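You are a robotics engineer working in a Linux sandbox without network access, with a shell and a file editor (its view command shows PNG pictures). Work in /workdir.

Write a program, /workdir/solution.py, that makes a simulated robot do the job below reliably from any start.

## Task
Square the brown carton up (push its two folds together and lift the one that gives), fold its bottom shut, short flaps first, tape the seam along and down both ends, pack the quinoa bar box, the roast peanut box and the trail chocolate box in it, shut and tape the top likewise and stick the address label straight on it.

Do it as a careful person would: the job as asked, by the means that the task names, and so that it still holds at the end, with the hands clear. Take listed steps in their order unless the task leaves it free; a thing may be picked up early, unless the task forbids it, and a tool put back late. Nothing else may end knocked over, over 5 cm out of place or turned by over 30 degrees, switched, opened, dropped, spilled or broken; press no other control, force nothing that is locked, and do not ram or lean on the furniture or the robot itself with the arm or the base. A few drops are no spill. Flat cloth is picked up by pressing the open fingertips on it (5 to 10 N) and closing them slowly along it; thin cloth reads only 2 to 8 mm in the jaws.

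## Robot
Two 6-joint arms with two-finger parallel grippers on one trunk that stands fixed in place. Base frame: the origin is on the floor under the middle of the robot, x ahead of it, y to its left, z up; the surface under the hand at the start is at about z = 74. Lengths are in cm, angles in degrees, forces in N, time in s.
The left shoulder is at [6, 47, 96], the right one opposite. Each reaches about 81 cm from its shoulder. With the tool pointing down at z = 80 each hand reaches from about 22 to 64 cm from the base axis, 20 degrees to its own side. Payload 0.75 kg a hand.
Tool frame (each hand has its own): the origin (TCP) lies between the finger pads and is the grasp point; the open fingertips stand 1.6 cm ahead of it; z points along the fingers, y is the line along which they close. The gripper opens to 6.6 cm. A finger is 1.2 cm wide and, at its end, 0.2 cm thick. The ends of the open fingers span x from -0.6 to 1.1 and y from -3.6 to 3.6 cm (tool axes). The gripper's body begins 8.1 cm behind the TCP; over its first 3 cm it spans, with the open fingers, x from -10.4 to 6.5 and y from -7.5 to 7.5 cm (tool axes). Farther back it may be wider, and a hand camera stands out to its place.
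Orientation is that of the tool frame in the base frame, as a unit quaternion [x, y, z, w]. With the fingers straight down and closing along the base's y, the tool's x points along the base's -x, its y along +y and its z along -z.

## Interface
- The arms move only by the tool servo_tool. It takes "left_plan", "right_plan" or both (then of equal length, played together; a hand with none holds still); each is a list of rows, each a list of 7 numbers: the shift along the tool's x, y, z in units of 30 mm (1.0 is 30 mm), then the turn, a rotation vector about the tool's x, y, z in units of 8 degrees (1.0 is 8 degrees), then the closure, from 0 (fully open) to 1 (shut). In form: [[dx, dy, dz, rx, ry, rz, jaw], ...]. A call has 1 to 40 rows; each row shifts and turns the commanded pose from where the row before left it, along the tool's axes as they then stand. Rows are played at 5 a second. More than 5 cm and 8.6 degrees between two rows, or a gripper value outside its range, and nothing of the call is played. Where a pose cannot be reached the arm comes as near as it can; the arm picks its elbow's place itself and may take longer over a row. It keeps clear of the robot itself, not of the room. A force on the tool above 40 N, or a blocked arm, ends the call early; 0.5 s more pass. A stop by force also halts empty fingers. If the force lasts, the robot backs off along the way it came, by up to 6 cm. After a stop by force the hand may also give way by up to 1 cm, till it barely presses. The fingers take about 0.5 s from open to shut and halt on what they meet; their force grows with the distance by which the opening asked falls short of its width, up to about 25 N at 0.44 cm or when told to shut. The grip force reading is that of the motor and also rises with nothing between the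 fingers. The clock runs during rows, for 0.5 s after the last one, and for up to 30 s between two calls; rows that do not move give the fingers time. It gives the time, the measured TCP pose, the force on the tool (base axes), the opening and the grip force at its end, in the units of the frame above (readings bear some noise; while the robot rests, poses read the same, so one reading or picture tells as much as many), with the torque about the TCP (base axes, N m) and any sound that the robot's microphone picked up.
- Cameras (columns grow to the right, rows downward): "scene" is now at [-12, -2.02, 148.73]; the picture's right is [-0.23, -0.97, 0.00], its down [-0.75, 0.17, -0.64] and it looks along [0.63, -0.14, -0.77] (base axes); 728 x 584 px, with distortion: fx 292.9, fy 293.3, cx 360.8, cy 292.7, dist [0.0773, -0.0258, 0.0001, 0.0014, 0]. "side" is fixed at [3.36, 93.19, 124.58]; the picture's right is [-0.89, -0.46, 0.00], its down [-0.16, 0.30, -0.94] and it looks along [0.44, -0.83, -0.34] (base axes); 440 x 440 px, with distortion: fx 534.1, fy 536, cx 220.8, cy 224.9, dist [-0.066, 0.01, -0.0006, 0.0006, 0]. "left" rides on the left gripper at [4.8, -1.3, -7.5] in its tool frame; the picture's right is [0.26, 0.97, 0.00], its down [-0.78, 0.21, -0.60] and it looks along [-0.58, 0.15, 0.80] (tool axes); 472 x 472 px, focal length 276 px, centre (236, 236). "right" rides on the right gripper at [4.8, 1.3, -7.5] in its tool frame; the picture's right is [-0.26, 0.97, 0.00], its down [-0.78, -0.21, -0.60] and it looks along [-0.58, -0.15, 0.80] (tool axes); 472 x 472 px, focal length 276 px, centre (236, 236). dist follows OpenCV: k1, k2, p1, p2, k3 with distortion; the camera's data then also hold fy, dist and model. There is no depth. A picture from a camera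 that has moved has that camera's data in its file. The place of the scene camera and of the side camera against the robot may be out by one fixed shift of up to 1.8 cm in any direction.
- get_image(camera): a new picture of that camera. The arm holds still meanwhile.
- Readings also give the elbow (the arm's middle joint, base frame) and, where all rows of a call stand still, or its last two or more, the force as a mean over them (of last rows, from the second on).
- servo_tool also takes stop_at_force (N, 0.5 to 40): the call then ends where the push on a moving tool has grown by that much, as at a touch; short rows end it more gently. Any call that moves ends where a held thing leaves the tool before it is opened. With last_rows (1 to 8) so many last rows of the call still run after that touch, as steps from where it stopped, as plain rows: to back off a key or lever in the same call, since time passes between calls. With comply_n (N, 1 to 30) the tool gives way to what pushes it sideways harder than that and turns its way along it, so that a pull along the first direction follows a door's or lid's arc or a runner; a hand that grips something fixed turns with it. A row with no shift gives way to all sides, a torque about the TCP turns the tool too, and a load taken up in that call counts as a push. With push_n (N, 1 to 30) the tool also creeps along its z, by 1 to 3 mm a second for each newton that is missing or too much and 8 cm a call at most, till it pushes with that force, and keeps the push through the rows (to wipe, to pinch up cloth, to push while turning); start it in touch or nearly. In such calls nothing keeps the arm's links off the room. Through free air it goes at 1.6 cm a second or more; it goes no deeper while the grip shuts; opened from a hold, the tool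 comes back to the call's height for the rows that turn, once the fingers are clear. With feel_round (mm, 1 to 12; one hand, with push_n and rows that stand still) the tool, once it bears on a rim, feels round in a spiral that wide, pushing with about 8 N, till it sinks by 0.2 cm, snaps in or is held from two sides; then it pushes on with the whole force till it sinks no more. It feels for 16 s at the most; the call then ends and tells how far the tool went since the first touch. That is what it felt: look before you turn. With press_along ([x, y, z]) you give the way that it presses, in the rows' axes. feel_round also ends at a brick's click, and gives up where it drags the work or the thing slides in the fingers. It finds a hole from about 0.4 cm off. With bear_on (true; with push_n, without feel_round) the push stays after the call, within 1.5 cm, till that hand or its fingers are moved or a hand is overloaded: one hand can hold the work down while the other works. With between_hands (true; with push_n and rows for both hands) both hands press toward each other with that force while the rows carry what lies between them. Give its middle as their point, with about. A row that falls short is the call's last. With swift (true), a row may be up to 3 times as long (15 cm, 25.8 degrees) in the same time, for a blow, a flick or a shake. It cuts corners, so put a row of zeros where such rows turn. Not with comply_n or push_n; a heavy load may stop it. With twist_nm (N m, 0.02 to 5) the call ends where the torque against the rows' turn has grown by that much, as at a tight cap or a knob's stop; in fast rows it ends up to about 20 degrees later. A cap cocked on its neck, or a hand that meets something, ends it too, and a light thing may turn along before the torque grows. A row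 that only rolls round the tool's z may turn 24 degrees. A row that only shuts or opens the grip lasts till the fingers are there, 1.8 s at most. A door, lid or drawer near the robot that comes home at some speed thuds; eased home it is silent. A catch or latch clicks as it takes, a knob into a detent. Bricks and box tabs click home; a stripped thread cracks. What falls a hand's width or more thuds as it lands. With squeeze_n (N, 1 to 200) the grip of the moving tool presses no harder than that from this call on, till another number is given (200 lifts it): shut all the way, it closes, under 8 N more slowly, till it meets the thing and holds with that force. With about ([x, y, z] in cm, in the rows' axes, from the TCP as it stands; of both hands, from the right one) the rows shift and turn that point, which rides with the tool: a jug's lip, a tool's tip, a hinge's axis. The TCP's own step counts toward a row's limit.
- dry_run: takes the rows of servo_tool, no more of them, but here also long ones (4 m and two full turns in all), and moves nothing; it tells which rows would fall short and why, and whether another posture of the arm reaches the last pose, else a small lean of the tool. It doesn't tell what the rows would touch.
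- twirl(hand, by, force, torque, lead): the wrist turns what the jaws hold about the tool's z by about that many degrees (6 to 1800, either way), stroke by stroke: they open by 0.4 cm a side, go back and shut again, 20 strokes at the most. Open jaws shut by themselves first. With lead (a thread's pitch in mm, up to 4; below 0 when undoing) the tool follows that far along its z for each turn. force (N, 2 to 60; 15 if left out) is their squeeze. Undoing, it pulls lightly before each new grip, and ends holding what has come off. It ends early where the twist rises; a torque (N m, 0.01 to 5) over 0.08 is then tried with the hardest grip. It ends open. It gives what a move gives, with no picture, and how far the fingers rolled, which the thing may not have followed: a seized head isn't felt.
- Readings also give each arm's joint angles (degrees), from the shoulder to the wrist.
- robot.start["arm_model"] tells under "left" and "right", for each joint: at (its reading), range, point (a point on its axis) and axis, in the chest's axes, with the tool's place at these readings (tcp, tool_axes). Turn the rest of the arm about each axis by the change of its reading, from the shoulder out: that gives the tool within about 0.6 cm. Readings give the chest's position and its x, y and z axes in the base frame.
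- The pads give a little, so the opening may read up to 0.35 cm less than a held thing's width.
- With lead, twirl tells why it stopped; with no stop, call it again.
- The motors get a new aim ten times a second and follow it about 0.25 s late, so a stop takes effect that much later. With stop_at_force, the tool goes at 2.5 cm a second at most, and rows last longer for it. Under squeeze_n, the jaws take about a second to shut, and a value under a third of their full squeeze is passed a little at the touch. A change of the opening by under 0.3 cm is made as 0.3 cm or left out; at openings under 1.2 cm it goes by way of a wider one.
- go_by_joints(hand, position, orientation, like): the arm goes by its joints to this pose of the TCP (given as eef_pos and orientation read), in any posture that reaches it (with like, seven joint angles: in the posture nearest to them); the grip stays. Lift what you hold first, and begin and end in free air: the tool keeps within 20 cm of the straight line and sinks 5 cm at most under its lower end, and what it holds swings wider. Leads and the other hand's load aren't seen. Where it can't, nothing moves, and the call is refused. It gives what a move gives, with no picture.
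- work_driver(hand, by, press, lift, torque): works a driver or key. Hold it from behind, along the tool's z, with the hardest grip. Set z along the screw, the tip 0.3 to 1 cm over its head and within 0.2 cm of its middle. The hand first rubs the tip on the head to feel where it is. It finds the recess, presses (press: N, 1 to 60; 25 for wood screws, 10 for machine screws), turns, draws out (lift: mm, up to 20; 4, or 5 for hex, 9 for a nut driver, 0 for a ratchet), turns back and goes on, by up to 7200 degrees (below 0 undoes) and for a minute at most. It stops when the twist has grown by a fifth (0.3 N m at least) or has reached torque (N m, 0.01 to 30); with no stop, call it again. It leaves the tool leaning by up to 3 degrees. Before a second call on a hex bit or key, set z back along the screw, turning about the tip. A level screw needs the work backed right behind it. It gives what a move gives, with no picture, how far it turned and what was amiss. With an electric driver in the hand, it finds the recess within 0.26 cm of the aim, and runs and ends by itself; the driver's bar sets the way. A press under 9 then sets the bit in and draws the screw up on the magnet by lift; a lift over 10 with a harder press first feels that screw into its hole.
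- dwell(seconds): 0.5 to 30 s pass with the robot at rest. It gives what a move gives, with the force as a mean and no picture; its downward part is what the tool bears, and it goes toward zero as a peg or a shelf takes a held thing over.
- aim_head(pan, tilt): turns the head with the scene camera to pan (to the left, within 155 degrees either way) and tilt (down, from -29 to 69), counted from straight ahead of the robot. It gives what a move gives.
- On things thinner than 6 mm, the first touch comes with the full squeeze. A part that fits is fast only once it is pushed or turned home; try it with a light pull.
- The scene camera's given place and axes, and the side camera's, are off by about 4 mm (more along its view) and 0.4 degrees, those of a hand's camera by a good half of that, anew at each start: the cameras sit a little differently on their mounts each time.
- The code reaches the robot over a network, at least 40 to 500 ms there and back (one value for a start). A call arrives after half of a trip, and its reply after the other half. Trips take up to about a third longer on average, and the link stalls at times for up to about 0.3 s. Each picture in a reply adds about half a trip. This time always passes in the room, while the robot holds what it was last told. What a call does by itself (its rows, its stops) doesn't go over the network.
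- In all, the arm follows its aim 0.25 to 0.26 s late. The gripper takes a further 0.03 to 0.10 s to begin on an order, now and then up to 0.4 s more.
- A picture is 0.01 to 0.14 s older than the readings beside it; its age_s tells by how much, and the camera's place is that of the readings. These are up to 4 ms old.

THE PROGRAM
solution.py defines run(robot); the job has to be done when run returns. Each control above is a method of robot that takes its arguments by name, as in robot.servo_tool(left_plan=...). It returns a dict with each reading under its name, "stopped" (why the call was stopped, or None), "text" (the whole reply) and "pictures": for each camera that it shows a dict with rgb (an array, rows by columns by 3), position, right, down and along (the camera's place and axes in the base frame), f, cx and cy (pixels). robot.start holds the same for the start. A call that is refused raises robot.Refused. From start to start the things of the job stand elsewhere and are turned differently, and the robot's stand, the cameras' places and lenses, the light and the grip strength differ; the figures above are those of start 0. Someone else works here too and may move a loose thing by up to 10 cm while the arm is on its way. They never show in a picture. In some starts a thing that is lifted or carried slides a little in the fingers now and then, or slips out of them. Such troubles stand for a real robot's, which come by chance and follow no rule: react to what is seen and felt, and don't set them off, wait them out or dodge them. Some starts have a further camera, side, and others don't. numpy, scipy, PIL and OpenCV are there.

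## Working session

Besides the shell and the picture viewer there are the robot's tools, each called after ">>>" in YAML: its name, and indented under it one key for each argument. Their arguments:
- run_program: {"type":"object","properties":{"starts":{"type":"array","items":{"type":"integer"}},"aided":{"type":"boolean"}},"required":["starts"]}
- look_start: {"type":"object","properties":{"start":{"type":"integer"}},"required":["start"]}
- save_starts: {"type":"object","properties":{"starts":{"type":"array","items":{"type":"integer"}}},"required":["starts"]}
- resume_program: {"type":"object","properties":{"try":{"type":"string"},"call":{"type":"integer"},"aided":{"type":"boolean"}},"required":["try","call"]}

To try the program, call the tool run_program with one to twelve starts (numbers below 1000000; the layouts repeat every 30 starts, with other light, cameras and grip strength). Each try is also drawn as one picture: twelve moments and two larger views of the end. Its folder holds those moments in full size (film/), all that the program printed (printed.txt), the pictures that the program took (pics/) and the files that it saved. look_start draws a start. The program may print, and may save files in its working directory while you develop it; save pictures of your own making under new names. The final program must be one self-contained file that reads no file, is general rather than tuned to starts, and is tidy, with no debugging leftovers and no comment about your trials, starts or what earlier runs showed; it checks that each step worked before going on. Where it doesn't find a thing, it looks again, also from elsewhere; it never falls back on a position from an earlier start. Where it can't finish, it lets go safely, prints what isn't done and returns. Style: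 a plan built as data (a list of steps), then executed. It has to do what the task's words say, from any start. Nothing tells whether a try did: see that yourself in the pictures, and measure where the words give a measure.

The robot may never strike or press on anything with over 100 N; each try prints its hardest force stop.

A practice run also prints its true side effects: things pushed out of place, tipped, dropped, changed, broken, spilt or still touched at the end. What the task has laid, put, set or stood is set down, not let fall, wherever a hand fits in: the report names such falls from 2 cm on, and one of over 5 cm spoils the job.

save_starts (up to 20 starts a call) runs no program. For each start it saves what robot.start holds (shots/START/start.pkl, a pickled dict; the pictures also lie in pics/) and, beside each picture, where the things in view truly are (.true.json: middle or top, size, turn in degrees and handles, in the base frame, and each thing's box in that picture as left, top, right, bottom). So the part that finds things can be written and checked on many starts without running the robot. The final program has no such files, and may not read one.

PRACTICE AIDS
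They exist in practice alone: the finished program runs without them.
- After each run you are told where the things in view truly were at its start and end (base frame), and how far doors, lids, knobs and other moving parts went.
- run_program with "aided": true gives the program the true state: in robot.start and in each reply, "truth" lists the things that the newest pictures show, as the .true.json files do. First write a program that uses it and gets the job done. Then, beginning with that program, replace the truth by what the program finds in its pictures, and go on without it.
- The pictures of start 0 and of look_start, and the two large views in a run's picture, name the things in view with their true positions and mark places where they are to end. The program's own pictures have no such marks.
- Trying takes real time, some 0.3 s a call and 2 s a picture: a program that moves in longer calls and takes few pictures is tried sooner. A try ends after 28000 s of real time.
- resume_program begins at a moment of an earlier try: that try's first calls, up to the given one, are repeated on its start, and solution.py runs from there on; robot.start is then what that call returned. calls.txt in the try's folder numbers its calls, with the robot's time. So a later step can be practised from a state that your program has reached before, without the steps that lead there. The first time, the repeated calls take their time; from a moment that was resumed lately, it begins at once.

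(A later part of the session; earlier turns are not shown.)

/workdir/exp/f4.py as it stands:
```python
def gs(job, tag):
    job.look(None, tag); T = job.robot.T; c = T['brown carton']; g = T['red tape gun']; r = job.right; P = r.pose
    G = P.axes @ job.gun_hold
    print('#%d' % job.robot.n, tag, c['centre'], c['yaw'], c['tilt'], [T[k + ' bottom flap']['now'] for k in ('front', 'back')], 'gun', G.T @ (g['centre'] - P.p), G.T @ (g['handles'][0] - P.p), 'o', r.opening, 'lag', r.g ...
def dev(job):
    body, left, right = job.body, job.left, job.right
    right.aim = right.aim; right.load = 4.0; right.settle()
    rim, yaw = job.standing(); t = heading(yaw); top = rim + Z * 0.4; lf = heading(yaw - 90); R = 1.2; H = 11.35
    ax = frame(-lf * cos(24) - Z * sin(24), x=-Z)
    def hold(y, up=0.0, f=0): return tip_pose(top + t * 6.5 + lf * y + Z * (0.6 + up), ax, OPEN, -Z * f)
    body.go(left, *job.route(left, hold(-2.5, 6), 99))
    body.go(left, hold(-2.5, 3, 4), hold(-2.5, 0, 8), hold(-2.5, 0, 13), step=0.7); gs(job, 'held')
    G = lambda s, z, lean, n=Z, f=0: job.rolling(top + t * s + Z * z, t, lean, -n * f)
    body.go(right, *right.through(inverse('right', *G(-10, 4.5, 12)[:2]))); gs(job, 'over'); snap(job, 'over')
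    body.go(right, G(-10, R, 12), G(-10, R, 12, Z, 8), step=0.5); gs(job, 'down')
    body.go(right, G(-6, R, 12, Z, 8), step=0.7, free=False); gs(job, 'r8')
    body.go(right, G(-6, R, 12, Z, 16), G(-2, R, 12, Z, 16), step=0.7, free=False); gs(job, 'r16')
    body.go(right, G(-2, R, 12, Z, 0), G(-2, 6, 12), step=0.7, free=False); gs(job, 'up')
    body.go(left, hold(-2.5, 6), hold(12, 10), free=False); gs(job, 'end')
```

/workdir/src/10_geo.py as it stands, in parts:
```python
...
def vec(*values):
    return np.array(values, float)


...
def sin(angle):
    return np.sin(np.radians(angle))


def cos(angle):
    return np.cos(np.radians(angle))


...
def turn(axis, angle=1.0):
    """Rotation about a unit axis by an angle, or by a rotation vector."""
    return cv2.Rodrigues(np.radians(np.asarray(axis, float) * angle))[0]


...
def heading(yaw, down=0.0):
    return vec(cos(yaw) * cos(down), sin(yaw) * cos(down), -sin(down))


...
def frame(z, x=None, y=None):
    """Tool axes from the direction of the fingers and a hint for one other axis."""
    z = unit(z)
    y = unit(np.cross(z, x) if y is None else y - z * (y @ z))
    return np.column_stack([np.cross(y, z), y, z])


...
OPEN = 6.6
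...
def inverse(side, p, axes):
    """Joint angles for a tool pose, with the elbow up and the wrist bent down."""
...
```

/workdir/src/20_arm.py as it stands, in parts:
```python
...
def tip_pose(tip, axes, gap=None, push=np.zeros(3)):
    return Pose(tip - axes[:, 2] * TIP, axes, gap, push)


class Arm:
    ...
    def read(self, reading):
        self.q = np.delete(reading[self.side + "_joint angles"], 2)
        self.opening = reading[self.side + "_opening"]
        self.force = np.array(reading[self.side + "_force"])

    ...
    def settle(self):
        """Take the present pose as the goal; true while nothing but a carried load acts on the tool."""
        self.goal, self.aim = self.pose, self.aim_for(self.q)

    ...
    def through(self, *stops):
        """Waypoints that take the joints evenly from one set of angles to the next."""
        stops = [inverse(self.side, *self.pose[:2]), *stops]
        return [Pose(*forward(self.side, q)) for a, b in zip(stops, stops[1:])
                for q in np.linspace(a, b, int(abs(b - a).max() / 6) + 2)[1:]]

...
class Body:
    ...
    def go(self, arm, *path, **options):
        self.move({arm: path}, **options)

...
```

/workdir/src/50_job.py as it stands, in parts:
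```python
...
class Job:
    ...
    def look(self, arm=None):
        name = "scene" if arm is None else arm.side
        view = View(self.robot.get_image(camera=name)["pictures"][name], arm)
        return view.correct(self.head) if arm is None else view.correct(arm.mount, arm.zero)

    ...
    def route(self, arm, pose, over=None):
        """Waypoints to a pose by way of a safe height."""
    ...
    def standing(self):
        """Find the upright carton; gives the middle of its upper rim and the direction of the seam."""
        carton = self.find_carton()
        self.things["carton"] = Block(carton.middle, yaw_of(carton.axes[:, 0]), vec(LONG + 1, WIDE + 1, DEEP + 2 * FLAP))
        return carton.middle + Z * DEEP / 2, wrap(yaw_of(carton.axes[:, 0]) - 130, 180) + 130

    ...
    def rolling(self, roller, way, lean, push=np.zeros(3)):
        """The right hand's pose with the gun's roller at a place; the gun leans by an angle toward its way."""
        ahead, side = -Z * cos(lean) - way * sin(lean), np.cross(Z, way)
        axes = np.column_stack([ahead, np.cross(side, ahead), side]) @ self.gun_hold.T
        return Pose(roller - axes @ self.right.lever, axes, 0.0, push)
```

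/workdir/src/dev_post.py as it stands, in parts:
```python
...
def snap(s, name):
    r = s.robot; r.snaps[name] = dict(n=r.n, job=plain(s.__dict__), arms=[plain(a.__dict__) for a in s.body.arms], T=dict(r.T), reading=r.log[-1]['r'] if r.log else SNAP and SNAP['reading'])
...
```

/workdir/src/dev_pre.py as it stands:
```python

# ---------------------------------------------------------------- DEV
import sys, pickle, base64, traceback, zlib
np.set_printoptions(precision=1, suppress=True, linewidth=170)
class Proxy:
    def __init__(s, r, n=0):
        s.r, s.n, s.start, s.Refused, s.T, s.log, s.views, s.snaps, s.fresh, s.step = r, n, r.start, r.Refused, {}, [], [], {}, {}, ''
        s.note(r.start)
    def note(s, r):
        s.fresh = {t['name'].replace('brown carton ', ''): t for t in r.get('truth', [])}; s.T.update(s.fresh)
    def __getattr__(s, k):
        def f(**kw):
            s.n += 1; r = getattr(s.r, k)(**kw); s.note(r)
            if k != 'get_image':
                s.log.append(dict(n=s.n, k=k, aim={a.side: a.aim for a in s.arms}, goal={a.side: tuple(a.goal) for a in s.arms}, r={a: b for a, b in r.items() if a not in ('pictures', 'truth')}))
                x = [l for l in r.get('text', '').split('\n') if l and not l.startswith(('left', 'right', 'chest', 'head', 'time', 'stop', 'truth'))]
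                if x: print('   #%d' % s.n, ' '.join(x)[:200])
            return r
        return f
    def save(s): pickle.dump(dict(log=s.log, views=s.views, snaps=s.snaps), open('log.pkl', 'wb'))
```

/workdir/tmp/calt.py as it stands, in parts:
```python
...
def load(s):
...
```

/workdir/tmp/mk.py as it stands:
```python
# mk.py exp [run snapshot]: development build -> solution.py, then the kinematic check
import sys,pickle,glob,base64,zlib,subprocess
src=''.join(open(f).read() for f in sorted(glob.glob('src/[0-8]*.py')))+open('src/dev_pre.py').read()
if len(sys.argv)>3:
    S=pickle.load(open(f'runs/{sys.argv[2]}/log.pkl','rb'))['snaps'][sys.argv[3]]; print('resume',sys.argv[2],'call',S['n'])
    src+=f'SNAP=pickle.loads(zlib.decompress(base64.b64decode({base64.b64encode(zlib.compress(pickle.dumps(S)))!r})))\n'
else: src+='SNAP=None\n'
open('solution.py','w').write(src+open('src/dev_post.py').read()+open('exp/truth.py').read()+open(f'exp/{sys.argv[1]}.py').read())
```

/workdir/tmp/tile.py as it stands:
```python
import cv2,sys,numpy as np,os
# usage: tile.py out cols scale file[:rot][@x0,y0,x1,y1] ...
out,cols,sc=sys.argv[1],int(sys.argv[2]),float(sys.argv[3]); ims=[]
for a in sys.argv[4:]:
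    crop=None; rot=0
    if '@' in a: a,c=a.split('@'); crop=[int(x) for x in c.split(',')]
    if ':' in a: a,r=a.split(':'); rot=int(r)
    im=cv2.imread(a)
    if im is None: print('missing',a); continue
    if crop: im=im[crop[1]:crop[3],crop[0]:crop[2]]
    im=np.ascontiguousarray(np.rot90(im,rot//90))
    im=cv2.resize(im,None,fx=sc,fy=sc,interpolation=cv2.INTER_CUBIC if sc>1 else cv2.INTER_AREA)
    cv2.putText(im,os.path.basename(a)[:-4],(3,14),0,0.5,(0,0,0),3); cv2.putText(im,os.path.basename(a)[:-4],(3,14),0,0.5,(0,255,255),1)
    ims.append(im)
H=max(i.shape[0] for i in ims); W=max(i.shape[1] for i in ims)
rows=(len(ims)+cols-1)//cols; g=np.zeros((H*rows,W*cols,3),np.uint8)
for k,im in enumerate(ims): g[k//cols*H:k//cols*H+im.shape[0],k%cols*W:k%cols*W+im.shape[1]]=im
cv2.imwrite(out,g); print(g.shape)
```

>>> resume_program:
  try: "035_start3"
  call: 170
  aided: true

```text
start 3: the program ran to its end; ended at 431 s after 16 calls; force stops 0; side effects: parcel gun is still touched; picture: runs/037_start3/film.png
truly, at the start (base frame, cm): brown carton middle [51.4, -16.3, 74.2], turned -88.0 degrees; quinoa bar box middle [41.2, 2.2, 75.9], turned -38.0 degrees; brown carton inside top [46.9, -16.4, 81.8], turned -88.0 degrees; roast peanut box middle [41.7, 12.8, 76.0], turned -13.0 degrees; trail chocolate box middle [53.0, 5.4, 75.5], turned -83.0 degrees; address label middle [62.7, 4.5, 81.5], turned -84.0 degrees; brown carton back wall middle [51.9, -31.2, 75.1], turned to 178.0 degrees (shut 90.0, open 0.0); brown carton back bottom flap middle [43.0, -31.5, 75.1], turned to 0.0 degrees (shut 90.0, open 0.0); brown carton right bottom flap middle [43.5, -35.0, 74.4], turned to -0.0 degrees (shut 90.0, open 0.0); brown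 carton back top flap middle [60.7, -31.0, 75.1], turned to 0.0 degrees (shut 90.0, open 0.0); red tape gun middle [51.3, -49.6, 76.9], turned 15.0 degrees; brown carton front bottom flap middle [42.5, -16.5, 74.2], turned to 0.0 degrees (shut 90.0, open 0.0); brown carton left wall middle [51.3, -12.8, 74.8], turned to 2.0 degrees (shut 90.0, open 0.0); brown carton left bottom flap middle [42.8, -13.0, 74.8], turned to 0.0 degrees (shut 90.0, open 0.0); brown carton front top flap middle [60.3, -16.0, 74.2], turned to 0.0 degrees (shut 90.0, open 0.0); brown carton left top flap middle [59.8, -12.5, 74.8], turned to 0.0 degrees (shut 90.0, open 0.0)
truly, at the end (base frame, cm): brown carton middle [40.1, -19.2, 86.6], turned -11.0 degrees; quinoa bar box middle [46.2, 27.0, 75.9], turned -90.0 degrees; brown carton inside top [41.5, -11.7, 91.1], turned -11.0 degrees; roast peanut box middle [36.9, 26.8, 76.0], turned -90.0 degrees; trail chocolate box middle [56.0, 27.2, 75.5], turned -90.0 degrees; address label middle [62.7, 4.5, 81.5], turned -84.0 degrees; red tape gun middle [45.3, -13.1, 113.0], turned 15.0 degrees; brown carton back bottom flap middle [42.9, -8.0, 91.8], turned to 88.8 degrees (shut 90.0, open 0.0); brown carton back wall middle [43.7, -4.3, 86.6], turned to 92.6 degrees (shut 90.0, open 0.0); brown carton left bottom flap middle [34.6, -10.5, 91.3], turned to 90.1 degrees (shut 90.0, open 0.0); brown carton front bottom flap middle [40.8, -15.5, 91.7], turned to 90.3 degrees (shut 90.0, open 0.0); brown carton left wall middle [30.9, -9.6, 86.6], turned to 87.4 degrees (shut 90.0, open 0.0); brown carton back top flap middle [43.7, -4.3, 77.8], turned to 0.6 degrees (shut 90.0, open 0.0); brown carton left top flap middle [30.9, -9.6, 78.2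], turned to -0.0 degrees (shut 90.0, open 0.0); brown carton front top flap middle [40.1, -19.2, 77.8], turned to 0.5 degrees (shut 90.0, open 0.0); label feeder middle [65.3, 4.8, 77.7], turned -84.0 degrees
truly, parts that move: brown carton back wall turns from 90 (shut) to 0 (open) degrees: 178 at the start, 91.7 to 178 on the way, 92.6 at the end; brown carton back bottom flap turns from 90 (shut) to 0 (open) degrees: 0 at the start, 0 to 90.1 on the way, 88.8 at the end; brown carton right bottom flap turns from 90 (shut) to 0 (open) degrees: -0 at the start, -0 to 90.2 on the way, 90.2 at the end; brown carton back top flap turns from 90 (shut) to 0 (open) degrees: 0 at the start, 0 to 0.6 on the way, 0.6 at the end; brown carton front bottom flap turns from 90 (shut) to 0 (open) degrees: 0 at the start, 0 to 90.3 on the way, 90.3 at the end; brown carton left wall turns from 90 (shut) to 0 (open) degrees: 2 at the start, 2 to 88.3 on the way, 87.4 at the end; brown carton left bottom flap turns from 90 (shut) to 0 (open) degrees: 0 at the start, 0 to 90.1 on the way, 90.1 at the end; brown carton front top flap turns from 90 (shut) to 0 (open) degrees: 0 at the start, 0 to 1.9 on the way, 0.5 at the end
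#174 held [40.1, -19.2, 86.6] -11.0 90 [90.3, 85.6] gun [4.3 2.1 0.2] [-4.8  0.3  1.9] o 2.19 lag [ 0.   0.1 -0.1] [ 1.  0. -7.] L [ 0.   0.1 -0.1] [ 1. -1. 16.] 
#176 over [40.1, -19.2, 86.6] -11.0 90 [90.3, 85.6] gun [4.2 1.6 0.1] [-5.1 -0.1  1.8] o 2.19 lag [ 0.2 -0.5 -1.1] [-5. -2. -7.] L [ 0.   0.1 -0.1] [ 0. -2. 18.] 
   #177 heard: rip
#178 down [40.1, -19.2, 86.6] -11.0 90 [90.3, 90.1] gun [4.1 1.6 0.1] [-5.  -0.1  1.8] o 2.19 lag [-0.2  0.   0.2] [ 1. -0.  9.] L [ 0.   0.1 -0.1] [ 0. -1. 17.] 
   #179 heard: rip
#180 r8 [40.1, -19.2, 86.6] -11.0 90 [90.3, 88.6] gun [4.1 1.6 0.2] [-5.1 -0.1  1.8] o 2.19 lag [-0.8  1.   0.2] [4. 2. 4.] L [ 0.   0.1 -0.1] [ 1.  0. 18.] 
   #181 heard: rip
#182 r16 [40.1, -19.2, 86.6] -11.0 90 [90.3, 88.8] gun [4.  1.5 0.2] [-5.1 -0.2  1.8] o 2.19 lag [-1.1  1.2  0.2] [ 4.  1. 11.] L [ 0.   0.1 -0.1] [ 1.  0. 18.] 
#184 up [40.1, -19.2, 86.6] -11.0 90 [90.3, 88.8] gun [4.1 1.5 0.3] [-5.2 -0.2  1.6] o 2.19 lag [-0.   0.3  0. ] [-3. -4. -7.] L [ 0.   0.1 -0.1] [ 1. -2. 18.] 
#186 end [40.1, -19.2, 86.6] -11.0 90 [90.3, 88.8] gun [4.2 1.6 0.3] [-5.1 -0.1  1.6] o 2.19 lag [-0.   0.2 -0. ] [-4. -2. -7.] L [-0.3 -0.   0.4] [ 5. -3. -0.] 
end at call 186
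```

```bash
cd /workdir/runs/037_start3 && B=@260,180,460,400; python3 ../../tmp/tile.py ../../tmp/a.png 3 2.6 176sover.png$B 178sdown.png$B 180sr8.png$B 182sr16.png$B 184sup.png$B 186send.png$B; python3 - <<'E'
import pickle
L=pickle.load(open('log.pkl','rb'))
print(L['log'][5]['r']['text']); print(L['log'][5]['r'].keys())
E
```

```text
(1144, 1560, 3)
time_s: 425.3
left_eef_pos: [34.31, -11.21, 92.81]
left_orientation: [0.677, 0.498, -0.456, 0.293]
left_force: [0.7, 0.3, 18.2]
left_torque: [-0.16, -0.06, -0.08]
left_opening: 6.6
left_finger_force: 0.1
left_joint angles: [49.8, 47.1, 0.0, 64.4, 74.4, 55.9, -96.7]
left_elbow: [22.8, 27.09, 112.11]
right_eef_pos: [43.55, -12.39, 111.59]
right_orientation: [-0.579, 0.684, 0.157, 0.414]
right_force: [4.1, 0.6, 11.2]
right_torque: [-0.21, -0.23, 0.02]
right_opening: 2.19
right_finger_force: 25.5
right_joint angles: [34.7, 0.9, 0.0, 93.3, 32.5, 41.0, -61.9]
right_elbow: [11.3, -43.3, 125.9]
right joints allow a turn about the tool's z of: [230.0, -110.0]
chest position: [-0.02, 0.01, 96.01]
chest axes: [[1.0, 0.0, 0.0003], [0.0, 1.0, -0.0001], [-0.0003, 0.0001, 1.0]]
head pan, tilt: [-12.1, 47.1]
heard: rip
dict_keys(['stopped', 'text', 'time_s', 'left_eef_pos', 'left_orientation', 'left_force', 'left_torque', 'left_opening', 'left_finger_force', 'left_joint angles', 'left_elbow', 'right_eef_pos', 'right_orientation', 'right_force', 'right_torque', 'right_opening', 'right_finger_force', 'right_joint angles', 'right_elbow', "right joints allow a turn about the tool's z of", 'chest position', 'chest axes', 'head pan, tilt', 'heard'])
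```

View /workdir/tmp/a.png

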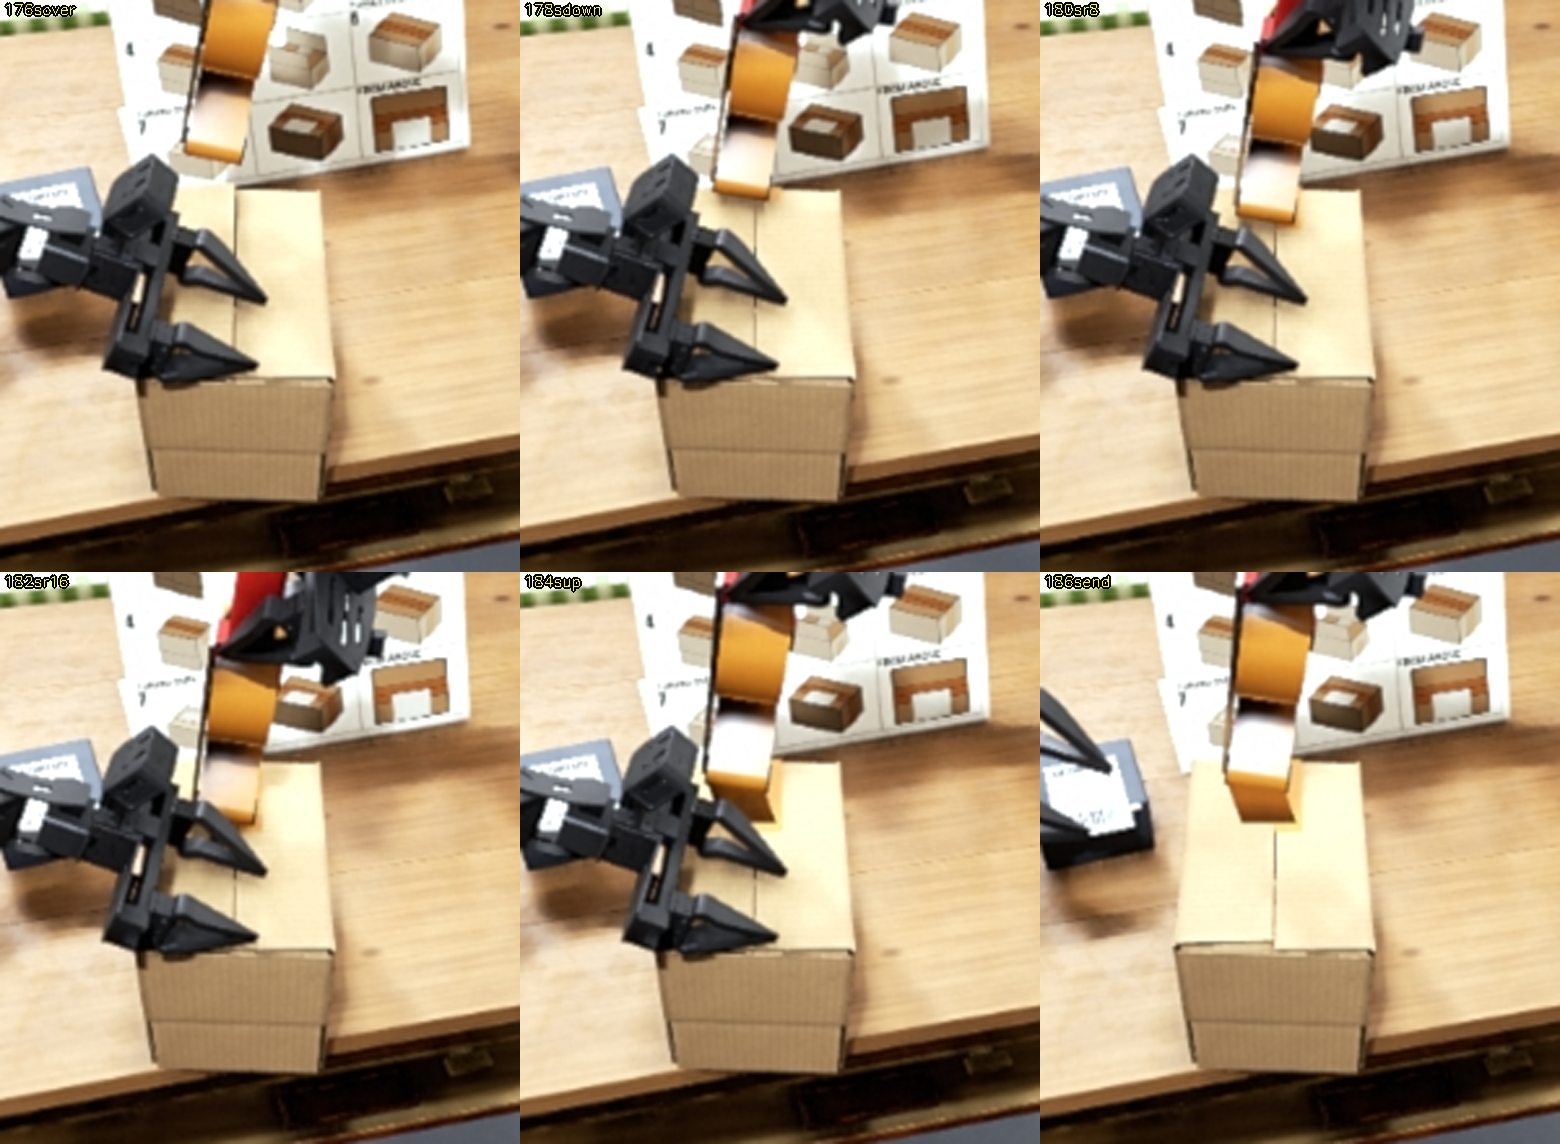

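```bash
cd /workdir && python3 - <<'E'
s=open('exp/f4.py').read()
head=s[:s.index('def dev')]
open('exp/gs.py','w').write(head)
open('exp/f5.py','w').write(head+'''def dev(job):
    body, left, right = job.body, job.left, job.right
    rim, yaw = job.standing(); t = heading(yaw); top = rim + Z * 0.4; lf = heading(yaw - 90); R = 1.2; H = 11.35
    ax = frame(-lf * cos(40) - Z * sin(40), x=-Z)
    def hold(y, up=0.0, f=0): return tip_pose(top + t * 0 + lf * y + Z * (0.5 + up), ax, OPEN, -Z * f)
    body.go(left, hold(5, 3)); body.go(left, hold(5), hold(5, 0, 16), step=0.7); gs(job, 'held')
    G = lambda s, z, lean, n=Z, f=0, d=0: job.rolling(top + t * s + Z * z, t, lean, -n * f + d * np.cross(np.cross(Z, t), n))
    def bend(s, a, lean, f, d=3): n = Z * cos(a) + t * sin(a); return G(s + R * sin(a), R * cos(a), lean, n, f, d)
    body.go(right, G(-3, R, 12), G(-3, R, 12, Z, 6), G(4, R, 25, Z, 6, 3), step=0.7); gs(job, 'top1')
    body.go(right, bend(H, 0, 45, 6), step=0.7, swing=4, free=False); gs(job, 'edge')
    body.go(right, bend(H, 30, 65, 6), bend(H, 60, 85, 6), bend(H, 90, 100, 6), step=0.7, swing=4, free=False); gs(job, 'round'); snap(job, 'round')
    body.go(right, G(H + R, -5.5, 100, t, 6, 3), step=0.7, swing=4, free=False); gs(job, 'down'); snap(job, 'down')
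    for l in (70, 55, 42, 30):
        body.go(right, G(H + R + max(0, 42 - l) * 0.05, -5.5, l, t, 5), step=0.7, swing=4, free=False); gs(job, 'l%d' % l)
    body.go(right, G(H + R + 4, -5.5, 30), step=1, free=False); gs(job, 'off')
    body.go(right, G(H + R + 4, 8, 25), G(0, 9, 10), step=1, free=False)
    body.go(left, hold(5, 4), hold(12, 10), free=False); gs(job, 'end')
''')
E
python3 tmp/mk.py f5 037_start3 end && python3 tmp/fake.py
```

```text
resume 037_start3 call 186
kinematics ok
```

>>> resume_program:
  try: "037_start3"
  call: 186
  aided: true

```text
start 3: the program ran to its end; ended at 475 s after 25 calls; force stops 0; side effects: parcel gun is still touched; picture: runs/038_start3/film.png
truly, at the start (base frame, cm): brown carton middle [51.4, -16.3, 74.2], turned -88.0 degrees; quinoa bar box middle [41.2, 2.2, 75.9], turned -38.0 degrees; brown carton inside top [46.9, -16.4, 81.8], turned -88.0 degrees; roast peanut box middle [41.7, 12.8, 76.0], turned -13.0 degrees; trail chocolate box middle [53.0, 5.4, 75.5], turned -83.0 degrees; address label middle [62.7, 4.5, 81.5], turned -84.0 degrees; brown carton back wall middle [51.9, -31.2, 75.1], turned to 178.0 degrees (shut 90.0, open 0.0); brown carton back bottom flap middle [43.0, -31.5, 75.1], turned to 0.0 degrees (shut 90.0, open 0.0); brown carton right bottom flap middle [43.5, -35.0, 74.4], turned to -0.0 degrees (shut 90.0, open 0.0); brown carton back top flap middle [60.7, -31.0, 75.1], turned to 0.0 degrees (shut 90.0, open 0.0); red tape gun middle [51.3, -49.6, 76.9], turned 15.0 degrees; brown carton front bottom flap middle [42.5, -16.5, 74.2], turned to 0.0 degrees (shut 90.0, open 0.0); brown carton left wall middle [51.3, -12.8, 74.8], turned to 2.0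 degrees (shut 90.0, open 0.0); brown carton left bottom flap middle [42.8, -13.0, 74.8], turned to 0.0 degrees (shut 90.0, open 0.0); brown carton front top flap middle [60.3, -16.0, 74.2], turned to 0.0 degrees (shut 90.0, open 0.0); brown carton left top flap middle [59.8, -12.5, 74.8], turned to 0.0 degrees (shut 90.0, open 0.0)
truly, at the end (base frame, cm): brown carton middle [40.1, -19.2, 86.6], turned -11.0 degrees; quinoa bar box middle [46.2, 27.0, 75.9], turned -90.0 degrees; brown carton inside top [41.5, -11.7, 91.1], turned -11.0 degrees; roast peanut box middle [36.9, 26.8, 76.0], turned -90.0 degrees; trail chocolate box middle [56.0, 27.2, 75.5], turned -90.0 degrees; address label middle [62.7, 4.5, 81.5], turned -84.0 degrees; red tape gun middle [45.0, -11.4, 121.1], turned 35.0 degrees; brown carton back bottom flap middle [42.9, -8.1, 91.7], turned to 90.3 degrees (shut 90.0, open 0.0); brown carton back wall middle [43.7, -4.3, 86.6], turned to 92.6 degrees (shut 90.0, open 0.0); brown carton left bottom flap middle [34.6, -10.5, 91.3], turned to 90.1 degrees (shut 90.0, open 0.0); brown carton front bottom flap middle [40.8, -15.5, 91.7], turned to 90.2 degrees (shut 90.0, open 0.0); brown carton left wall middle [30.9, -9.6, 86.6], turned to 87.4 degrees (shut 90.0, open 0.0); brown carton back top flap middle [43.7, -4.3, 77.8], turned to 0.4 degrees (shut 90.0, open 0.0); brown carton left top flap middle [30.9, -9.6, 78.2], turned to -0.0 degrees (shut 90.0, open 0.0); brown carton front top flap middle [40.1, -19.2, 77.8], turned to 0.7 degrees (shut 90.0, open 0.0); label feeder middle [65.3, 4.8, 77.7], turned -84.0 degrees
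truly, parts that move: brown carton back wall turns from 90 (shut) to 0 (open) degrees: 178 at the start, 91.7 to 178 on the way, 92.6 at the end; brown carton back bottom flap turns from 90 (shut) to 0 (open) degrees: 0 at the start, 0 to 90.3 on the way, 90.3 at the end; brown carton right bottom flap turns from 90 (shut) to 0 (open) degrees: -0 at the start, -0 to 90.2 on the way, 90.2 at the end; brown carton back top flap turns from 90 (shut) to 0 (open) degrees: 0 at the start, 0 to 0.6 on the way, 0.4 at the end; brown carton front bottom flap turns from 90 (shut) to 0 (open) degrees: 0 at the start, 0 to 90.3 on the way, 90.2 at the end; brown carton left wall turns from 90 (shut) to 0 (open) degrees: 2 at the start, 2 to 88.3 on the way, 87.4 at the end; brown carton left bottom flap turns from 90 (shut) to 0 (open) degrees: 0 at the start, 0 to 90.2 on the way, 90.1 at the end; brown carton front top flap turns from 90 (shut) to 0 (open) degrees: 0 at the start, 0 to 1.9 on the way, 0.7 at the end
#190 held [40.1, -19.2, 86.6] -11.0 90 [90.3, 88.8] gun [4.2 1.6 0.3] [-5.1 -0.1  1.6] o 2.19 lag [-0.   0.2 -0. ] [-4. -2. -7.] L [-0.3  0.1 -0.2] [ 1. -2. 19.] 
#192 top1 [40.1, -19.2, 86.6] -11.0 90 [90.3, 90.3] gun [4.1 1.7 0.4] [-5.  -0.5  1.9] o 2.26 lag [-0.8  0.6  0.4] [7. 1. 2.] L [-0.3  0.1 -0.1] [ 1.  1. 21.] 
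   #193 heard: snap
#194 edge [40.1, -19.2, 86.6] -11.0 90 [90.3, 90.3] gun [4.2 1.5 0.4] [-5.2 -0.1  1.9] o 2.19 lag [ 1.7 -0.4  1.9] [-1.  0. -2.] L [-0.2  0.2 -0.1] [ 1. -1. 23.] 
#196 round [40.1, -19.2, 86.6] -11.0 90 [90.3, 90.3] gun [4.  1.6 0.5] [-5.3 -0.   2. ] o 2.19 lag [-0.3 -0.1  1.5] [-3. -2. -2.] L [-0.2  0.2 -0.1] [ 1. -1. 21.] 
#198 down [40.1, -19.2, 86.6] -11.0 90 [90.3, 90.3] gun [4.  1.6 0.5] [-5.3 -0.   2. ] o 2.19 lag [-0.3 -0.1 -4. ] [-3. -1. -2.] L [-0.2  0.2 -0.1] [ 1. -2. 22.] 
#200 l70 [40.1, -19.2, 86.6] -11.0 90 [90.3, 90.3] gun [4.1 1.6 0.4] [-5.2 -0.1  1.9] o 2.19 lag [-0.2  0.7 -4.3] [-2.  0. -7.] L [-0.2  0.2 -0.1] [ 1. -1. 22.] 
#202 l55 [40.1, -19.2, 86.6] -11.0 90 [90.3, 90.3] gun [4.1 1.4 0.4] [-5.2 -0.1  1.8] o 2.19 lag [-0.5  0.  -5. ] [-1.  1. -7.] L [-0.2  0.2 -0.1] [ 1. -1. 23.] 
#204 l42 [40.1, -19.2, 86.6] -11.0 90 [90.3, 90.3] gun [4.2 1.4 0.4] [-5.1 -0.2  1.8] o 2.19 lag [-0.6 -0.  -5.3] [-2.  1. -6.] L [-0.2  0.2 -0.1] [ 1. -1. 23.] 
#206 l30 [40.1, -19.2, 86.6] -11.0 90 [90.2, 90.3] gun [4.1 1.5 0.3] [-5.1 -0.1  1.8] o 2.19 lag [-1.3  0.3 -5.6] [-0.  0. -7.] L [-0.2  0.2 -0.1] [ 1. -2. 24.] 
#208 off [40.1, -19.2, 86.6] -11.0 90 [90.2, 90.3] gun [4.3 1.5 0.4] [-5.  -0.1  1.8] o 2.19 lag [ 0.3 -0.2 -5.4] [ 1.  3. -4.] L [-0.2  0.2 -0.1] [ 1. -1. 23.] 
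#211 end [40.1, -19.2, 86.6] -11.0 90 [90.2, 90.3] gun [4.3 1.6 0.2] [-5.  -0.1  1.6] o 2.19 lag [-0.5 -0.  -5.3] [-5. -2. -9.] L [-0.2  0.1  0.4] [ 7. -4.  1.] 
end at call 211
```

```bash
cd /workdir/runs/038_start3 && B=@230,180,480,480; python3 ../../tmp/tile.py ../../tmp/a.png 5 1.5 192stop1.png$B 194sedge.png$B 196sround.png$B 198sdown.png$B 200sl70.png$B 202sl55.png$B 204sl42.png$B 206sl30.png$B 208soff.png$B 211send.png$B; python3 - <<'E'
import pickle,numpy as np
np.set_printoptions(precision=1,suppress=True,linewidth=170)
L=pickle.load(open('log.pkl','rb'))
for e in L['log']:
    r=e['r']; print(e['n'],r['time_s'],r['stopped'],np.array(r['right_eef_pos']),e['aim']['right'][0],np.delete(r['right_joint angles'],2),[l for l in r['text'].split('\n') if ':' not in l or l.split(':')[0] not in r])
E
tail -30 calls.txt | cut -c1-200
```

```text
(900, 1875, 3)
188 432.9 None [ 42.9 -11.7 116.6] [ 42.8 -11.5 118.5] [ 35.8   1.   83.6  27.9  49.2 -53.5] []
189 435.7 None [ 42.9 -11.7 116.6] [ 42.8 -11.5 118.5] [ 35.8   1.   83.6  27.9  49.2 -53.5] []
191 441.6 None [ 33.9  -9.1 110.9] [ 32.2  -8.6 112.2] [ 50.2  -9.5 108.2  18.5  26.7 -55.4] []
193 446.3 None [ 19.1  -5.9 107.5] [ 19.   -6.  108.3] [ 85.3 -13.5 123.2 -70.4  31.   34.7] []
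195 453.0 None [10.9 -4.4 91.6] [11.8 -4.4 92.2] [ 108.4   31.5  129.6 -114.9   86.4   67.8] []
197 453.9 None [10.9 -4.4 91.6] [11.8 -4.5 86.6] [ 108.4   31.5  129.6 -114.9   86.4   67.8] []
199 457.4 None [ 13.7  -5.4 100.7] [14.2 -5.2 97. ] [ 102.5    1.6  131.1 -101.6   57.7   58.6] []
201 459.4 None [ 16.9  -5.5 105.2] [ 17.1  -5.4 101.8] [ 93.2  -8.8 126.9 -89.2  41.6  48.5] []
203 461.5 None [ 20.3  -6.  108. ] [ 20.5  -6.2 104.8] [ 82.4 -13.9 122.1 -66.   28.7  28.7] []
205 463.2 None [ 23.7  -6.7 109.9] [ 23.4  -6.8 106.8] [ 71.1 -15.1 116.8 -28.1  23.5  -5.2] []
207 464.7 None [ 19.3  -5.9 109.8] [ 18.8  -6.1 105.9] [ 79.7 -15.8 117.3 -38.   27.8  10. ] []
209 472.8 None [ 42.7 -10.3 125. ] [ 41.7 -10.4 121.4] [ 34.3  10.3  54.6  30.3  71.8 -48.7] []
210 475.4 None [ 42.7 -10.3 125. ] [ 41.7 -10.4 121.4] [ 34.3  10.4  54.5  30.4  71.9 -48.7] []
182 425.4 s get_image
183 428.6 s servo_tool
184 428.7 s get_image
185 431.3 s servo_tool
186 431.4 s get_image
187 431.5 s get_image
188 432.9 s servo_tool
189 435.7 s servo_tool
190 435.8 s get_image
191 441.6 s servo_tool
192 441.7 s get_image
193 446.3 s servo_tool
194 446.4 s get_image
195 453.0 s servo_tool
196 453.0 s get_image
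197 453.9 s servo_tool
198 453.9 s get_image
199 457.4 s servo_tool
200 457.4 s get_image
201 459.4 s servo_tool
202 459.5 s get_image
203 461.5 s servo_tool
204 461.6 s get_image
205 463.2 s servo_tool
206 463.3 s get_image
207 464.7 s servo_tool
208 464.7 s get_image
209 472.8 s servo_tool
210 475.4 s servo_tool
211 475.4 s get_image
```

View /workdir/tmp/a.png

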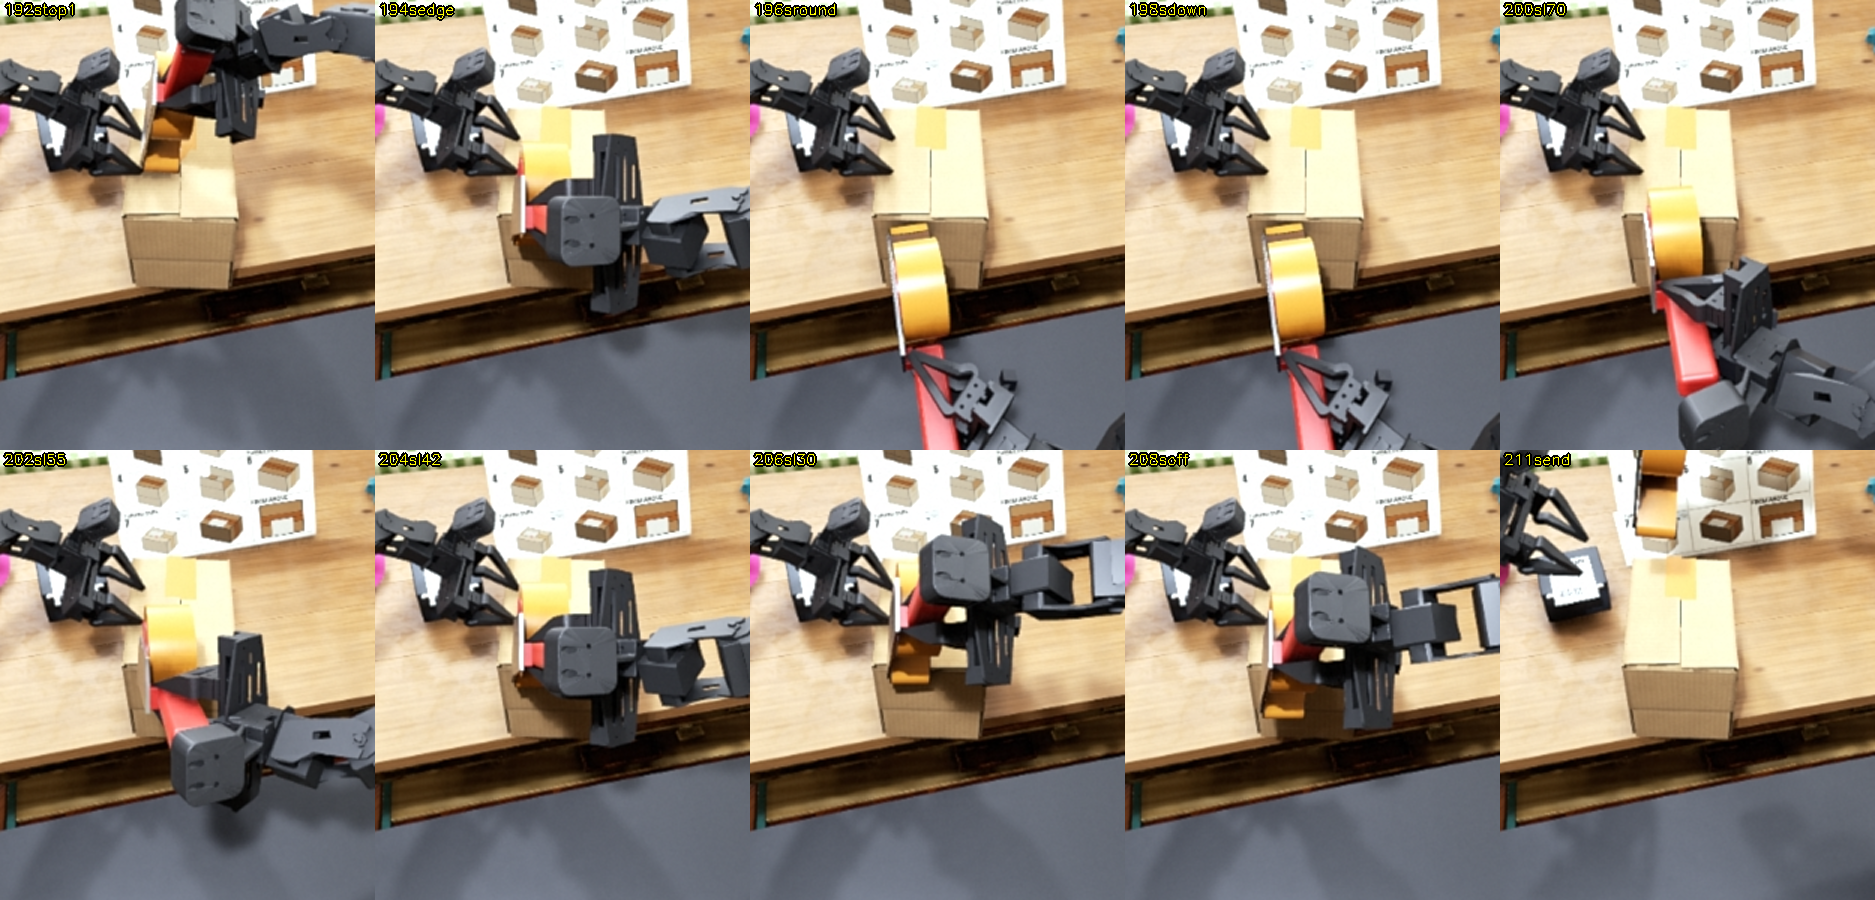

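```bash
cd /workdir && grep -h -A12 "tape gun" shots/3/pics/000_scene.true.json | head -5 | cut -c1-100; python3 -c "
import json
for s in (1,3,5,9,11):
  print([t for t in json.load(open(f'shots/{s}/pics/000_scene.true.json'))['things'] if 'gun' in t['name']])"
cat >> exp/truth.py <<'E'
def gauge_gun(s):
    s.look(); g = s.robot.T['red tape gun']; P = s.right.pose; G = P.axes @ s.gun_hold; d = G.T @ (vec(*g['centre']) - g['handles'][0])
    phi = -np.degrees(np.arctan2(d[2], d[0])) if 'FAKE' not in globals() else 10; print('pivot', phi)
    R = s.gun_hold @ turn(Y, phi) @ s.gun_hold.T; s.gun_hold = R @ s.gun_hold; s.right.lever = R @ s.right.lever
Job.gauge_gun = gauge_gun
E
cat exp/gs.py > exp/f6.py; cat >> exp/f6.py <<'E'
def dev(job):
    body, left, right = job.body, job.left, job.right
    right.load = 3.0; right.settle()
    rim, yaw = job.standing(); t = heading(yaw); top = rim + Z * 0.4; lf = heading(yaw - 90); R = 1.2; H = 11.35
    def hold(y, up=0.0, f=0, p=24): return tip_pose(top + t * 2 + lf * y + Z * (0.6 + up), frame(-lf * cos(p) - Z * sin(p), x=-Z), OPEN, -Z * f)
    body.go(left, *job.route(left, hold(-2.5, 6), 99))
    body.go(left, hold(-2.5, 3, 4), hold(-2.5, 0, 8), hold(-2.5, 0, 13), step=0.7); gs(job, 'held')
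    rim, yaw = job.standing(); t = heading(yaw); top = rim + Z * 0.4
    G = lambda s, z, lean, n=Z, f=0, d=0: job.rolling(top + t * s + Z * z, t, lean, -n * f + d * np.cross(np.cross(Z, t), n))
    def bend(s, a, lean, f, d=2): n = Z * cos(a) + t * sin(a); return G(s + R * sin(a), R * cos(a), lean, n, f, d)
    body.go(right, *right.through(inverse('right', *G(-H - R - 2, 2, 0)[:2]))); job.gauge_gun()
    body.go(right, G(-H - R - 2, -5.5, -3), step=1.5); gs(job, 'over'); snap(job, 'over')
    body.go(right, G(-H - R, -5.5, -3), G(-H - R, -5.5, -3, -t, 2), step=0.5); gs(job, 'wall2')
    body.go(right, G(-H - R, -5.5, -3, -t, 4), step=0.5, free=False); gs(job, 'wall4')
    body.go(right, bend(-H, -90, 0, 4), step=0.7, free=False); gs(job, 'wallup')
    body.go(right, bend(-H, -60, 0, 3), bend(-H, -30, 3, 3), bend(-H, 0, 6, 5), G(-6, R, 10, Z, 8, 3), step=0.5, free=False); gs(job, 'top0')
    body.go(left, hold(-2.5, 0, 0), hold(-2.5, 2), hold(5, 2, 0, 35), hold(5, 0, 0, 35), hold(5, 0, 15, 35), step=1.0, free=False); gs(job, 'aside')
    body.go(right, G(4, R, 20, Z, 8, 3), step=0.8, free=False); gs(job, 'top1')
    body.go(right, bend(H, 0, 40, 7), step=0.7, swing=4, free=False); gs(job, 'edge'); snap(job, 'edge')
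    body.go(right, bend(H, 30, 50, 6), bend(H, 60, 60, 5), bend(H, 90, 62, 5), G(H + R, -5.5, 62, t, 5, 2), step=0.5, swing=4, free=False); gs(job, 'down'); snap(job, 'down')
    for l in (50, 40, 30):
        body.go(right, G(H + R + max(0, 42 - l) * 0.05, -5.5, l, t, 4), step=0.7, swing=4, free=False); gs(job, 'l%d' % l)
    body.go(right, G(H + R + 4, -5.5, 30), step=1, free=False); gs(job, 'off')
    body.go(right, G(H + R + 4, 8, 25), G(0, 6, 10), step=1, free=False)
    body.go(left, hold(5, 4), hold(12, 10), free=False); gs(job, 'end')
E
python3 tmp/mk.py f6 035_start3 tape && python3 tmp/fake.py
```

```text
{"time_s": 0.0, "things": [{"name": "brown carton", "centre": [51.4, -16.3, 74.2], "size": [22.0, 10
[{'name': 'red tape gun', 'centre': [58.7, -69.9, 76.9], 'size': [30.7, 12.5, 5.8], 'yaw': 14.0, 'tilt': 0, 'foot_top_z': [74.0, 79.8], 'handles': [[50.1, -73.9, 76.9]], 'box': [508, 252, 583, 320]}]
[{'name': 'red tape gun', 'centre': [51.3, -49.6, 76.9], 'size': [30.7, 12.5, 5.8], 'yaw': 15.0, 'tilt': 0, 'foot_top_z': [74.0, 79.8], 'handles': [[42.7, -53.8, 76.9]], 'box': [439, 148, 521, 236]}]
[{'name': 'red tape gun', 'centre': [56.2, -69.1, 76.9], 'size': [30.7, 12.5, 5.8], 'yaw': -6.0, 'tilt': 0, 'foot_top_z': [74.0, 79.8], 'handles': [[46.7, -69.8, 76.9]], 'box': [421, 99, 482, 176]}]
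[{'name': 'red tape gun', 'centre': [49.2, -62.9, 76.9], 'size': [30.7, 12.5, 5.8], 'yaw': 3.0, 'tilt': 0, 'foot_top_z': [74.0, 79.8], 'handles': [[39.9, -65.1, 76.9]], 'box': [419, 139, 486, 214]}]
[{'name': 'red tape gun', 'centre': [55.4, -56.6, 76.9], 'size': [30.7, 12.5, 5.8], 'yaw': 6.0, 'tilt': 0, 'foot_top_z': [74.0, 79.8], 'handles': [[46.3, -59.3, 76.9]], 'box': [455, 216, 519, 287]}]
resume 035_start3 call 170
kinematics ok
```

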